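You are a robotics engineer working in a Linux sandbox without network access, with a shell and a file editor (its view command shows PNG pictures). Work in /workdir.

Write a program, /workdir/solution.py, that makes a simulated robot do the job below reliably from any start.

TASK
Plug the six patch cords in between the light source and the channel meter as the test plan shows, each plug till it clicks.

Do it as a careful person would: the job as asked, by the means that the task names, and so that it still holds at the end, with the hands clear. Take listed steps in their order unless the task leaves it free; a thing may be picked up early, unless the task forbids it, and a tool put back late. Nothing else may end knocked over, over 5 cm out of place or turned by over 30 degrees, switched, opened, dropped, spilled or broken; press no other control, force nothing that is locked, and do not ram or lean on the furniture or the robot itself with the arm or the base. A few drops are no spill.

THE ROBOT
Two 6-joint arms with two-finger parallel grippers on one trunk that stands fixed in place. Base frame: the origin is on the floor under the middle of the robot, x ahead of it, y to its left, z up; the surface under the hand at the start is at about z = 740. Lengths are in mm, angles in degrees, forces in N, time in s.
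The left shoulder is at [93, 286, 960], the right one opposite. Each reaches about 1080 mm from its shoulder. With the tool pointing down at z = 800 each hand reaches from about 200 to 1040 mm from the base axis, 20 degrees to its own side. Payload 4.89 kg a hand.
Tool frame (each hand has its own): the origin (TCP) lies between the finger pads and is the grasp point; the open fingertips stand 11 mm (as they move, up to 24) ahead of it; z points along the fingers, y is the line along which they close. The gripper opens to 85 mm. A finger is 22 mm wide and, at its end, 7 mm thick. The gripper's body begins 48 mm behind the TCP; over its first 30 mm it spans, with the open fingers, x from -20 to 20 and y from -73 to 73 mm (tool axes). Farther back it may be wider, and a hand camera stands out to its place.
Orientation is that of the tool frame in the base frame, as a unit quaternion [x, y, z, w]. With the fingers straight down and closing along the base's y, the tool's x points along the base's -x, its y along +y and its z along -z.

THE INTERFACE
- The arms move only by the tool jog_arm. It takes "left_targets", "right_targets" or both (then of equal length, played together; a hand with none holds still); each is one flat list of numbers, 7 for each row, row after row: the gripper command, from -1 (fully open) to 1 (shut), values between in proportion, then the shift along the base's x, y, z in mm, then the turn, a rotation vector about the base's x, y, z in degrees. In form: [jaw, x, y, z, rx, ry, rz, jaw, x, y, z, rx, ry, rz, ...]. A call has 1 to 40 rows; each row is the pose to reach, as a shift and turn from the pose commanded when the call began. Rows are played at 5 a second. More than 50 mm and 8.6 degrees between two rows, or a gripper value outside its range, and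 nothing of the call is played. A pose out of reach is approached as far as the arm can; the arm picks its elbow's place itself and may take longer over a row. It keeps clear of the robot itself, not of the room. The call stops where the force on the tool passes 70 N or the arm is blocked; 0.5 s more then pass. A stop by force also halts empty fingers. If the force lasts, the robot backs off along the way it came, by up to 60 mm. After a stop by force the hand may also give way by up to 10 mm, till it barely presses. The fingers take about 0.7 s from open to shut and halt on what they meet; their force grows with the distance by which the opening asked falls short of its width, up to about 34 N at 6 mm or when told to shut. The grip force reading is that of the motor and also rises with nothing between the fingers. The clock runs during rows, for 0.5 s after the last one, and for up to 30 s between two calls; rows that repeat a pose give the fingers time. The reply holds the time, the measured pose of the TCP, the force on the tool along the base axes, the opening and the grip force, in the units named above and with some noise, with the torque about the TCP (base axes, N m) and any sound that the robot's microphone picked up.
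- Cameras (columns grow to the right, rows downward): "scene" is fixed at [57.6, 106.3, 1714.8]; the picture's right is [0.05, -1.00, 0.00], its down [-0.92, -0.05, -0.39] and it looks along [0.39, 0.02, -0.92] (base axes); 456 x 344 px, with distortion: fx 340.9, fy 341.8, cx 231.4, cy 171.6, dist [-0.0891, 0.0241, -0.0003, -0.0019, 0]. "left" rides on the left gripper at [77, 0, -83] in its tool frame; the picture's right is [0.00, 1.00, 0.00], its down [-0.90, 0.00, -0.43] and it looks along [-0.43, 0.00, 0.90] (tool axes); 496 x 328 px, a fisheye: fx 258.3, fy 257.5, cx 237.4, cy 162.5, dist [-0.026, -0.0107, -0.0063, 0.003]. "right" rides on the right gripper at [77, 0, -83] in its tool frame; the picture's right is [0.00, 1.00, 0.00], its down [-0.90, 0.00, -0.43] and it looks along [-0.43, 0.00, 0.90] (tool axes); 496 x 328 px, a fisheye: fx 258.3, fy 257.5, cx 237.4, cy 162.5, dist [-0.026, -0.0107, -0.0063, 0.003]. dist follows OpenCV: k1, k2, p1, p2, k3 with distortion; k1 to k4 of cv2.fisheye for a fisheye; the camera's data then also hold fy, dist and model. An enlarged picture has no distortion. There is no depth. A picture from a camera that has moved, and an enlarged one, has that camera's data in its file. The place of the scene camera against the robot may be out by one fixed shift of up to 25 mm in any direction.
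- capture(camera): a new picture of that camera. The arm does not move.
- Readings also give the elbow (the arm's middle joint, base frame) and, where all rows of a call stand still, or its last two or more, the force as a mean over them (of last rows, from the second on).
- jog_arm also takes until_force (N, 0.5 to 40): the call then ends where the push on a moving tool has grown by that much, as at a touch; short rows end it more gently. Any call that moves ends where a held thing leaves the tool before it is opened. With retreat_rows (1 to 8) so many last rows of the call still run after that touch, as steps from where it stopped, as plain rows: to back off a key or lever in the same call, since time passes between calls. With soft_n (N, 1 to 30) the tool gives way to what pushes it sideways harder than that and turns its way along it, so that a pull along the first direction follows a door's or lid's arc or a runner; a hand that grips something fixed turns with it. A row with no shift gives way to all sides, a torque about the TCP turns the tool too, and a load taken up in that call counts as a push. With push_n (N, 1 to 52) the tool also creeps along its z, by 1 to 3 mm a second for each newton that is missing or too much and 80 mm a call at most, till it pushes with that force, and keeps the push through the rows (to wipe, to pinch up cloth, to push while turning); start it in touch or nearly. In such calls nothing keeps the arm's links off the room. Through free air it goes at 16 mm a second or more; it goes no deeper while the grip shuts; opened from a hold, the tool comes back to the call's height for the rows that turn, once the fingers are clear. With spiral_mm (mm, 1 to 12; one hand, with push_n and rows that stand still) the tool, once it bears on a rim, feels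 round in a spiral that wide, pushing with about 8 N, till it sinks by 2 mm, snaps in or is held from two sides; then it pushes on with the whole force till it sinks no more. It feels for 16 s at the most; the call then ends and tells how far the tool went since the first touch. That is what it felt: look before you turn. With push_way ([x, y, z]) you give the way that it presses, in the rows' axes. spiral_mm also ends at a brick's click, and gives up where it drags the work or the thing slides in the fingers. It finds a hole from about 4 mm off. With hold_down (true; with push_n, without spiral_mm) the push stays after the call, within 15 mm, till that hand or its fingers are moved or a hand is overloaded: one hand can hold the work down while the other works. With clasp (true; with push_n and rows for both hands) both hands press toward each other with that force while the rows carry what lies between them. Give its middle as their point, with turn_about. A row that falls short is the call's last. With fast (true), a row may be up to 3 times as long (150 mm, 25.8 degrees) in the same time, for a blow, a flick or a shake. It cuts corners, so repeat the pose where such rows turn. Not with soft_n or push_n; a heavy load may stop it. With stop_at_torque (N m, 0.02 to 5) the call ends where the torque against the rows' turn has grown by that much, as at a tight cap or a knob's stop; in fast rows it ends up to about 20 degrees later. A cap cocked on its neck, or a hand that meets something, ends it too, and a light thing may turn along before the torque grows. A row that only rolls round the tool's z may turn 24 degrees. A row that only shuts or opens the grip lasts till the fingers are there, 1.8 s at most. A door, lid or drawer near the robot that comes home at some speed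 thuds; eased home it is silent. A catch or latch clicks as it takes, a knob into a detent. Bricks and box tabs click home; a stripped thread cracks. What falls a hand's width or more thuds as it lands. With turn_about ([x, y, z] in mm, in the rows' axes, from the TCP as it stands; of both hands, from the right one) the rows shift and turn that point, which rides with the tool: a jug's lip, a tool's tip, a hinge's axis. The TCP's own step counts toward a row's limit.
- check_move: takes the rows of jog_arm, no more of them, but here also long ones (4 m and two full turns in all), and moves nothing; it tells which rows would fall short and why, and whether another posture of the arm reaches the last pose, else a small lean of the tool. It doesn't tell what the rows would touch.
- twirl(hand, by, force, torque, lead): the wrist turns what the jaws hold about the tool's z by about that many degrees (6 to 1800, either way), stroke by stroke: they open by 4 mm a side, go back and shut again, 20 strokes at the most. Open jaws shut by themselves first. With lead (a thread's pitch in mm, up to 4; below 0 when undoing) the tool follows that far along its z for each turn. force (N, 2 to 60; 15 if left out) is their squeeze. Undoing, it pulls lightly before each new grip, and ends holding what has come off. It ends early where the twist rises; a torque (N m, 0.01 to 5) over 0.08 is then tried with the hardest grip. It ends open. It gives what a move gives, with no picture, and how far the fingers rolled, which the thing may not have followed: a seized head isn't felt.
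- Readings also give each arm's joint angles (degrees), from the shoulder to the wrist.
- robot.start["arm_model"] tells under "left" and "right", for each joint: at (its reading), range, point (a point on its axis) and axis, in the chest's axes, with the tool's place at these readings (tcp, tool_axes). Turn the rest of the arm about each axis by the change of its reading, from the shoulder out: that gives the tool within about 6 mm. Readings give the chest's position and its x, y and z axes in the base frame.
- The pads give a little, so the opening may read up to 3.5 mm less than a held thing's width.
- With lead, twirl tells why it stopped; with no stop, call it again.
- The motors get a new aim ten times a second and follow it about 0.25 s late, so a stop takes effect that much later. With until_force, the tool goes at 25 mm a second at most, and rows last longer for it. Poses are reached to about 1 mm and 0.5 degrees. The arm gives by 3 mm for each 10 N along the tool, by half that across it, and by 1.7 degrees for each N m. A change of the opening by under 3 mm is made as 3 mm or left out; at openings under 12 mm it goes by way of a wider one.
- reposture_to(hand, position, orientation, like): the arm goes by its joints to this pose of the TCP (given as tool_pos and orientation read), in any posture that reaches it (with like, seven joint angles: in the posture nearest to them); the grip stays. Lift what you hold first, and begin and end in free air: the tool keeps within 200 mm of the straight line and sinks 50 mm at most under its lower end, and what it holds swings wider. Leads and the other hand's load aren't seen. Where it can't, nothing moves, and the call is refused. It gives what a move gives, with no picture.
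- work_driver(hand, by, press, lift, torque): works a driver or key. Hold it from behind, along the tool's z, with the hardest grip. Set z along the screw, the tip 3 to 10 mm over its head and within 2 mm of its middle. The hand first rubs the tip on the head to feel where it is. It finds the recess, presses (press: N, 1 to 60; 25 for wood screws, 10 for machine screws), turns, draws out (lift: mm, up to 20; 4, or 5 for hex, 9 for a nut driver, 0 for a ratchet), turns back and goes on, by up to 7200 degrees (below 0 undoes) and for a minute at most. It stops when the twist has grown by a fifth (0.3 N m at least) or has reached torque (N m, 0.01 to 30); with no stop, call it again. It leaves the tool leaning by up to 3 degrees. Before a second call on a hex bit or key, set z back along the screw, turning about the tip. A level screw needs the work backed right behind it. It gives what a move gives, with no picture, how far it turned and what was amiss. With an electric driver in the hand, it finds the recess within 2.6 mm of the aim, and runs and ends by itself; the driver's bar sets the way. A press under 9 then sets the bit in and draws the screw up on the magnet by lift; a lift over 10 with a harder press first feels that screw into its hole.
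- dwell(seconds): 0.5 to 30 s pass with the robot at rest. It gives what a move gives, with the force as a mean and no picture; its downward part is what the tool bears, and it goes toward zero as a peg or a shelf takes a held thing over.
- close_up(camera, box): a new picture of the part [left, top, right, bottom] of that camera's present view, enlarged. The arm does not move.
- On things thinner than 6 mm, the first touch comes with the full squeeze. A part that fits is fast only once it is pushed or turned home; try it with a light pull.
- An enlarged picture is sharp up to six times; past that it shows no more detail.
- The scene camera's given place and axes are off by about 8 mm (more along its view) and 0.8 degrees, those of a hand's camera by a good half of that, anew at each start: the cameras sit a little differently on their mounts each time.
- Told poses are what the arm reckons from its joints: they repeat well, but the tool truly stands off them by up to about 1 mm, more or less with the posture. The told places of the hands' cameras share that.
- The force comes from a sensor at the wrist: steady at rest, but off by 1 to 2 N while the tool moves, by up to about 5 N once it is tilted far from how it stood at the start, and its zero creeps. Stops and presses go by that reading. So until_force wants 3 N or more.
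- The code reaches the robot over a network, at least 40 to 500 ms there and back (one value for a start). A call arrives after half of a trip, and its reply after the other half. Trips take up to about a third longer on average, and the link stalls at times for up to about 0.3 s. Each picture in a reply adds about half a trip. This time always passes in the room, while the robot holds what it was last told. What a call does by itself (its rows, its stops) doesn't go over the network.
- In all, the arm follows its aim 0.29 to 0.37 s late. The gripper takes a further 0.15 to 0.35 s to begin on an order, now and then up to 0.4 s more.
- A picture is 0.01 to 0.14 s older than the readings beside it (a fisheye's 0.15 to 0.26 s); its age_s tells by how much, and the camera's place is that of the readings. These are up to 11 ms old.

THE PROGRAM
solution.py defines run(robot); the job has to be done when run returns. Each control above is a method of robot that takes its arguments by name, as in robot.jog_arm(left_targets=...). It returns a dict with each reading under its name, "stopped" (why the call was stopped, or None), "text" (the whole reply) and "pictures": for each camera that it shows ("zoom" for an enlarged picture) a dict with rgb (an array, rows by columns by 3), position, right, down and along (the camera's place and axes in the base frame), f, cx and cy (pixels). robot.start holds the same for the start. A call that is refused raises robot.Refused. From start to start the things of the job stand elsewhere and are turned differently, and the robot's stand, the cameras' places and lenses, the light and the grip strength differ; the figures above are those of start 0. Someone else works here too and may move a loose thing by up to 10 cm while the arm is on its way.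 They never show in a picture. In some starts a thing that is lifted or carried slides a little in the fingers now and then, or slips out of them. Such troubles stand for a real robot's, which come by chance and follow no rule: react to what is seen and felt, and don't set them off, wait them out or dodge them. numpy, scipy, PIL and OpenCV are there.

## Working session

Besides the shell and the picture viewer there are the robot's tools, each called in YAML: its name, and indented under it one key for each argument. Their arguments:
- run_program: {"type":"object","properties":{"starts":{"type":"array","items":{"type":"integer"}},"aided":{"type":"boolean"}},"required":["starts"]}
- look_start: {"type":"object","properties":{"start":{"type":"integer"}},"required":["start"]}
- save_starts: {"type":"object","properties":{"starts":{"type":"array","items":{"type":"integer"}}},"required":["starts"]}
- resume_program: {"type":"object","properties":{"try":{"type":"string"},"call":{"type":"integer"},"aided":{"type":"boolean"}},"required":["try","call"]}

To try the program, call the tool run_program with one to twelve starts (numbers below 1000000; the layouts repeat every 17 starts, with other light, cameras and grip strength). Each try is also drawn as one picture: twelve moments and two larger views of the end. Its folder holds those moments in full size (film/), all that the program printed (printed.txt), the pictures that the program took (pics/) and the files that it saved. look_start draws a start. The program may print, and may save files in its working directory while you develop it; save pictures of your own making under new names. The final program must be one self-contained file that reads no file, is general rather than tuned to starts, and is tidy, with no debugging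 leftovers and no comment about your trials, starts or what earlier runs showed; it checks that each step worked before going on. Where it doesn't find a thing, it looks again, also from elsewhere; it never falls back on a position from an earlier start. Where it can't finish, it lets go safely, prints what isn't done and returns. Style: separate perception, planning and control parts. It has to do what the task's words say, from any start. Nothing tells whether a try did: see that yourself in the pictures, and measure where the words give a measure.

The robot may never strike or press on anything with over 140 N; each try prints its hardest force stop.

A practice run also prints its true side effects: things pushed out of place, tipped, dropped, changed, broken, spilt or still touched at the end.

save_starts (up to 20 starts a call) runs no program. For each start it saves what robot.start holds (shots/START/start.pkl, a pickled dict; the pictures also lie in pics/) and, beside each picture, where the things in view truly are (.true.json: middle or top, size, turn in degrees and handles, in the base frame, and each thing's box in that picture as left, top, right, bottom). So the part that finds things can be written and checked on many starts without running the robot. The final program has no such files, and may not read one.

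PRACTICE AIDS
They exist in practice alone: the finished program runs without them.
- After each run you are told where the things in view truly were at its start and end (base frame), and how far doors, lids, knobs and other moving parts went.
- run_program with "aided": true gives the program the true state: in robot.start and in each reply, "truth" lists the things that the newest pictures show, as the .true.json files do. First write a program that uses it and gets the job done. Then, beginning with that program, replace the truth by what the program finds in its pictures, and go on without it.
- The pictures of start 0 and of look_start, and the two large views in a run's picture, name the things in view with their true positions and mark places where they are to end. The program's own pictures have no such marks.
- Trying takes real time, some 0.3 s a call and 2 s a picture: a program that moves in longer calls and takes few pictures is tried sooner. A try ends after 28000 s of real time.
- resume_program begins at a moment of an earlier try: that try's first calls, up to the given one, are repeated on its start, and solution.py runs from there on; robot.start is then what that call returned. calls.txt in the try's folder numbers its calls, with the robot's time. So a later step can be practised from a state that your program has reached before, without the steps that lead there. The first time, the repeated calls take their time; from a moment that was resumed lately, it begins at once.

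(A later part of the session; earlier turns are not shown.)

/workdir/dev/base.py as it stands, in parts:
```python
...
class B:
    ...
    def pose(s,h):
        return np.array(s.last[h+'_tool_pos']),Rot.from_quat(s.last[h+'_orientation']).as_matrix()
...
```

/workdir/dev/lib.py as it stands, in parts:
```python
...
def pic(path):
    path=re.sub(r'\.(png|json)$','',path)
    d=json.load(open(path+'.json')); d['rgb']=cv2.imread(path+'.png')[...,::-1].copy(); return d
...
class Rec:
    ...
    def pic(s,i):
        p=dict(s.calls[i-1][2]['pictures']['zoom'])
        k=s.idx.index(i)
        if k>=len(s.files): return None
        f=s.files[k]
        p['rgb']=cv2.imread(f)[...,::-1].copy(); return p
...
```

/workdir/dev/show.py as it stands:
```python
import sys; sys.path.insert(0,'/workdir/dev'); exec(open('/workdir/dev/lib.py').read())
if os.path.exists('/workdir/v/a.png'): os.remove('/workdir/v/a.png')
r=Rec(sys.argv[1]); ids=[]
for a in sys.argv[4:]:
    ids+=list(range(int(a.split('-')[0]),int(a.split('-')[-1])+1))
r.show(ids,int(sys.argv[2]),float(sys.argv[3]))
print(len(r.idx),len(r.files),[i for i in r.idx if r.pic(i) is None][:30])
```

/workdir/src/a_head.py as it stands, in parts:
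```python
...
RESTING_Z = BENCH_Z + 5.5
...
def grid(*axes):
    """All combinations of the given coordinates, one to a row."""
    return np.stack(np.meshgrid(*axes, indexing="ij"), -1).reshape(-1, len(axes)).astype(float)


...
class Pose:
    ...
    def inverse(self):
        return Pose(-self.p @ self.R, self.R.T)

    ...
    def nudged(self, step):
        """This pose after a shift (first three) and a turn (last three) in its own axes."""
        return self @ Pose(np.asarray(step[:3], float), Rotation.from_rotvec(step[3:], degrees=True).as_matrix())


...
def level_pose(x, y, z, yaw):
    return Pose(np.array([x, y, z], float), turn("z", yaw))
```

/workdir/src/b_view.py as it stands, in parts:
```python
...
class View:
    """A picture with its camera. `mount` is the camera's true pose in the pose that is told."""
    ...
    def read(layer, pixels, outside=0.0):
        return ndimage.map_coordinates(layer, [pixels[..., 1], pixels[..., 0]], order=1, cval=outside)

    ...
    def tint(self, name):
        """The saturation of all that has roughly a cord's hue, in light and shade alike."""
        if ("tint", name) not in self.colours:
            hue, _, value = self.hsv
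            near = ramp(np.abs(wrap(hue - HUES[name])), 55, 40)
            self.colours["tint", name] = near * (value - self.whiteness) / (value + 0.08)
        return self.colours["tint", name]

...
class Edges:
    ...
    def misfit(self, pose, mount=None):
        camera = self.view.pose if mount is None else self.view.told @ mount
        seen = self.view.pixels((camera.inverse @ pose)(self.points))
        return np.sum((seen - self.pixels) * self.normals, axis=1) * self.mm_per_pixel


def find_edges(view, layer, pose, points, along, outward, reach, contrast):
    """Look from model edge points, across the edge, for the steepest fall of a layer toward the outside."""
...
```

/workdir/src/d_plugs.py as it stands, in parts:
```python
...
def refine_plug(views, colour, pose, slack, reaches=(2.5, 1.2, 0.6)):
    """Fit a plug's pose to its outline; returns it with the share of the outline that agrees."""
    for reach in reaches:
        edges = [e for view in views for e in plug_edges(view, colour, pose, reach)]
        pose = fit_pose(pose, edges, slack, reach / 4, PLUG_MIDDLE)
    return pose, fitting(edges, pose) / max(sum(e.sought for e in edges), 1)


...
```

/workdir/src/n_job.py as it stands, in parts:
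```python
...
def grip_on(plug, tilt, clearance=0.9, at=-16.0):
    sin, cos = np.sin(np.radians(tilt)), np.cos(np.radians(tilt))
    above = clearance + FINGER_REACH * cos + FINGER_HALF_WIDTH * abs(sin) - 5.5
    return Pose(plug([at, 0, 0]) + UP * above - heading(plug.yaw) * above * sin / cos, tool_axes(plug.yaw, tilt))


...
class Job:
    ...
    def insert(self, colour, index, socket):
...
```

View /workdir/v/a.png

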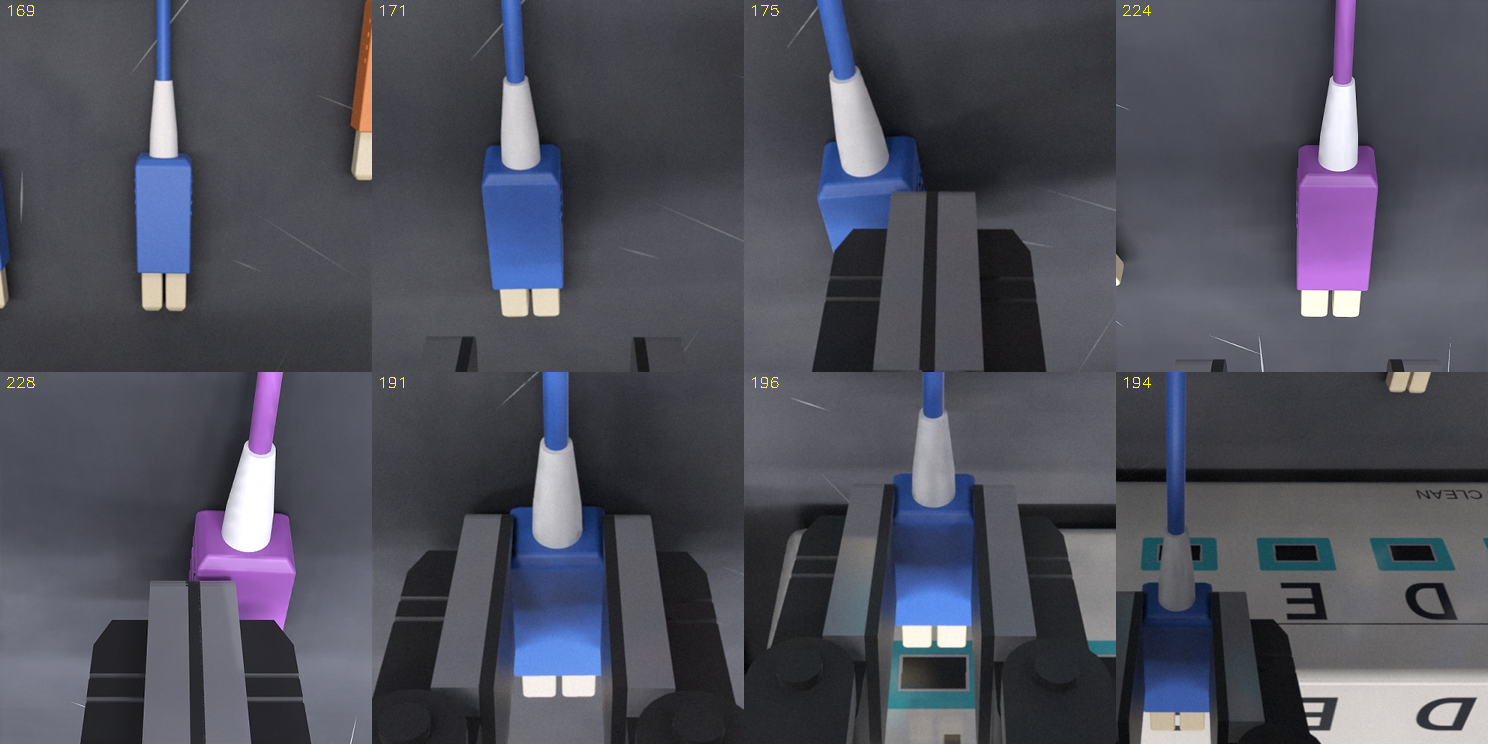

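```bash
cd /workdir && cat > dev/t6.py <<'EOF'
import sys; sys.path.insert(0,'/workdir/dev')
def dbg(*a): pass
exec(open('/workdir/dev/lib.py').read())
for run in ('010_start0','010_start18','010_start22'):
    r=Rec(run); colour=None; print(run)
    for l in r.log:
        w=l.split()
        if len(w)<2: continue
        if w[1]=='=====': colour,side=w[2],w[5]; ref=None
        if w[1] in('gripped','inhand'):
            i=int(w[0]); rep=r.calls[i-2][2]
            if rep[side+'_opening']<12 or rep[side+'_opening']>15: continue
            tool=Pose(np.array(rep[side+'_tool_pos']),Rotation.from_quat(rep[side+'_orientation']).as_matrix())
            if w[1]=='gripped':
                # mount from log
                pass
            v=View(r.pic(i))
            if ref is None:
                if w[1]!='gripped': continue
                held=grip_on(level_pose(0,0,RESTING_Z,0),15).inverse@level_pose(0,0,RESTING_Z,0)
                best=max((refine_plug([v],colour,(tool@held).nudged([a,b,0,0,0,0]),[3,3,3,2,5,3]) for a in (-8,-4,0,4,8) for b in (-6,-3,0,3,6)),key=lambda t:t[1])
                ref=v.pose.inverse@best[0]
            P=v.pose@ref; out=[]
            for layer,pts,outw in ((v.tint(colour),grid([0],[-4.5,-3,-2,2,3,4.5],[5.37]),[1,0,0]),(v.pale,grid([9.7],[-4,-3,-2,2,3,4],[2.65]),[1,0,0]),(v.tint(colour),grid([-25.2],[-5,-4.4,4.4,5],[-5.37]),[0,0,-1]),(v.pale,grid([-43],[-1.7,1.7],[-1.0]),[-1,0,0])):
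                e=find_edges(v,layer,P,pts,np.tile([0,1.,0],(len(pts),1)),np.tile(np.array(outw,float),(len(pts),1)),2.5,0.05)
                out.append(np.median(-e.misfit(P)) if len(e.points) else np.nan)
            if w[1]=='gripped': base=np.array(out)
            else: print(' ',i,colour,side,np.array(out)-base)
EOF
python3 dev/t6.py
```

```text
010_start0
  52 aqua left [-0.1  -0.08 -0.14 -0.03]
  145 green right [-0.02 -0.01 -0.21 -0.04]
  196 blue left [0.09 0.74 0.43 0.85]
  249 violet right [0.07 0.51 0.3  1.51]
  284 yellow right [ 0.    0.02 -0.17 -0.02]
  319 yellow right [-0.07 -0.08 -0.16  0.08]
  346 orange left [-0.07 -0.06 -0.13  0.03]
  376 orange left [ 0.26  0.18 -0.41 -0.52]
010_start18
  52 aqua left [ 0.07 -0.01 -0.26 -0.02]
  106 green right [-0.07 -0.05 -0.14  0.01]
  140 green right [-0.06 -0.05 -0.19 -1.07]
  180 blue left [-0.01 -0.02 -0.24 -0.06]
  216 blue left [ 0.04  1.07 -0.17  0.07]
  256 violet right [-0.09 -0.07 -0.15  0.  ]
  311 yellow right [ 0.02 -0.02 -0.15 -0.05]
  387 orange left [ 0.09  0.05 -0.24  0.07]
  423 orange left [-0.04  0.63 -0.05  0.08]
010_start22
  52 aqua left [ 0.1   0.02 -0.19 -0.06]
  88 aqua left [-0.05 -0.07 -0.17 -0.04]
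  125 green right [ 0.11  0.11 -0.23 -0.03]
  161 green right [-0.05  0.03 -0.24 -0.05]
  201 blue left [-0.04 -0.02 -0.13  1.23]
  240 blue left [-0.02 -0.02 -0.15   nan]
  428 orange left [-0.08 -0.12 -0.08  0.43]
  464 orange left [-0.02 -0.03   nan -0.01]
```

```bash
cd /workdir && for s in 0 18 22; do grep -B3 -A0 "snap" runs/010_start$s/log.txt | cut -c1-90 | head -12; echo; done; grep -A12 "^  54 enter" runs/010_start18/log.txt | cut -c1-80;  grep -A12 "^  90 enter" runs/010_start22/log.txt | cut -c1-80
```

```text
 152   push -9.00 [-5.17 -0.05 1.07] [-10.06 -0.08 4.00] 
 153   push -10.00 [-3.56 -0.22 0.87] [-9.40 1.46 3.63] 
 154   push -11.00 [-3.46 -0.20 0.87] [-10.75 -0.43 4.08] 
 155   push -12.00 [-1.97 0.24 1.17] [-9.56 -0.76 3.89] snap
--
 257   push -10.00 [-4.66 0.03 0.33] [-10.75 1.31 2.52] 
 258   push -11.00 [-2.72 0.18 0.27] [-10.31 1.44 2.33] 
 259   push -12.00 [-2.11 -0.10 0.47] [-9.31 1.75 2.24] 
 260   push -13.00 [-1.02 0.03 0.37] [-9.28 1.78 2.27] snap
--
 292   push -10.00 [-4.59 0.24 -0.02] [-9.05 -0.71 0.99] 
 293   push -11.00 [-4.14 0.25 -0.07] [-9.93 0.44 0.83] 

 113   push -9.00 [-5.11 -0.25 0.12] [-8.75 0.42 0.99] 
 114   push -10.00 [-4.05 -0.21 0.08] [-10.47 0.40 1.39] 
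 115   push -11.00 [-2.70 -0.16 0.12] [-9.76 0.44 1.12] 
 116   push -12.00 [-0.98 -0.26 0.12] [-9.44 0.52 1.24] snap
--
 152   push -11.00 [-2.42 0.12 0.38] [-5.28 0.07 1.40] 
 153   push -12.00 [-2.36 0.12 0.33] [-7.99 -0.07 1.85] 
 154   push -13.00 [-2.21 0.02 0.09] [-10.08 -0.21 2.13] 
 155   push -14.00 [-0.61 0.04 0.29] [-9.09 0.03 1.71] snap
--
 423 inhand [2.73 0.10 -1.22] [-0.19 -5.29 0.01] 0.65 socket [0.00 0.26 -0.28] 27 [-5.04 2
 424 start [-14.56 -0.46 8.39]

  61   push -11.00 [-4.26 0.12 -0.40] [-13.10 4.34 0.89] 
  62   push -12.00 [-3.78 0.23 -0.20] [-14.57 3.53 0.98] 
  63   push -13.00 [-3.72 0.24 -0.14] [-16.05 3.60 1.33] 
  64   push -14.00 [-0.07 0.18 -0.31] [-12.32 3.46 0.65] snap
--
  97   push -11.00 [-3.64 0.15 -0.11] [-10.29 0.72 2.48] 
  98   push -12.00 [-1.84 0.22 -0.01] [-9.90 1.47 1.75] 
  99   push -13.00 [-1.14 0.11 -0.01] [-9.76 0.94 1.59] 
 100   push -14.00 [0.16 0.19 -0.21] [-9.59 0.75 1.20] snap
--
 134   push -11.00 [-4.08 0.01 -0.34] [-10.82 -0.33 0.91] 
 135   push -12.00 [-1.90 -0.24 -0.20] [-10.38 0.00 0.58] 

  54 enter [-8.19 -0.22 -0.50] [-1.10 -0.16 -1.40] None
  55   push -5.00 [-6.74 0.04 -0.35] [-2.72 0.04 -1.88] 
  56   push -6.00 [-5.49 -0.25 -0.50] [-3.67 0.11 0.02] 
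  57   push -7.00 [-5.43 -0.25 -0.45] [-3.81 0.04 -1.45] 
  58   push -8.00 [-4.39 0.04 -0.50] [-5.33 -1.52 -0.06] 
  59   push -9.00 [-4.28 0.03 -0.49] [-6.32 0.42 -1.70] 
  60   push -10.00 [-3.54 -0.03 -0.45] [-8.13 0.82 0.10] 
  61   push -11.00 [-2.98 -0.05 -0.49] [-9.50 -0.40 0.52] 
  62   push -12.00 [-1.68 -0.05 -0.49] [-9.62 0.96 0.27] 
  63   push -13.00 [-0.38 0.08 -0.39] [-9.90 -0.44 0.43] 
  64   push -14.00 [-0.28 0.07 -0.39] [-10.44 1.14 0.69] 
  75 overview ye1.00(481,-229,-12) vi1.00(476,-109,2) or1.00(448,256,-18) ye1.00
  75 ===== aqua 0 0 left
  90 enter [-8.52 -0.17 -0.08] [-2.95 0.93 0.73] None
  91   push -5.00 [-7.06 0.00 -0.12] [-4.01 0.43 1.14] 
  92   push -6.00 [-6.05 0.09 -0.12] [-4.37 0.82 1.16] 
  93   push -7.00 [-5.45 0.38 -0.12] [-5.39 -0.10 1.51] 
  94   push -8.00 [-4.99 0.27 -0.17] [-7.23 1.64 1.90] 
  95   push -9.00 [-5.14 0.07 -0.11] [-7.94 1.98 1.95] 
  96   push -10.00 [-4.34 0.26 -0.01] [-9.03 0.83 2.37] 
  97   push -11.00 [-3.64 0.15 -0.11] [-10.29 0.72 2.48] 
  98   push -12.00 [-1.84 0.22 -0.01] [-9.90 1.47 1.75] 
  99   push -13.00 [-1.14 0.11 -0.01] [-9.76 0.94 1.59] 
 100   push -14.00 [0.16 0.19 -0.21] [-9.59 0.75 1.20] snap
 111 overview vi1.00(517,-69,2) vi1.00(518,-117,2) bl1.00(514,181,-4) ye1.00(498
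 112 ===== green 1 1 right
```

```bash
cd /workdir && grep overview runs/010_start18/log.txt | cut -c1-5 | tr '\n' ' '; python3 dev/show.py 010_start18 3 1.0 123-127 161-166 68 120 159
```

```text
  38    75    92   127   166   203   242   282   298   337   373   410   439  125 125 []
```

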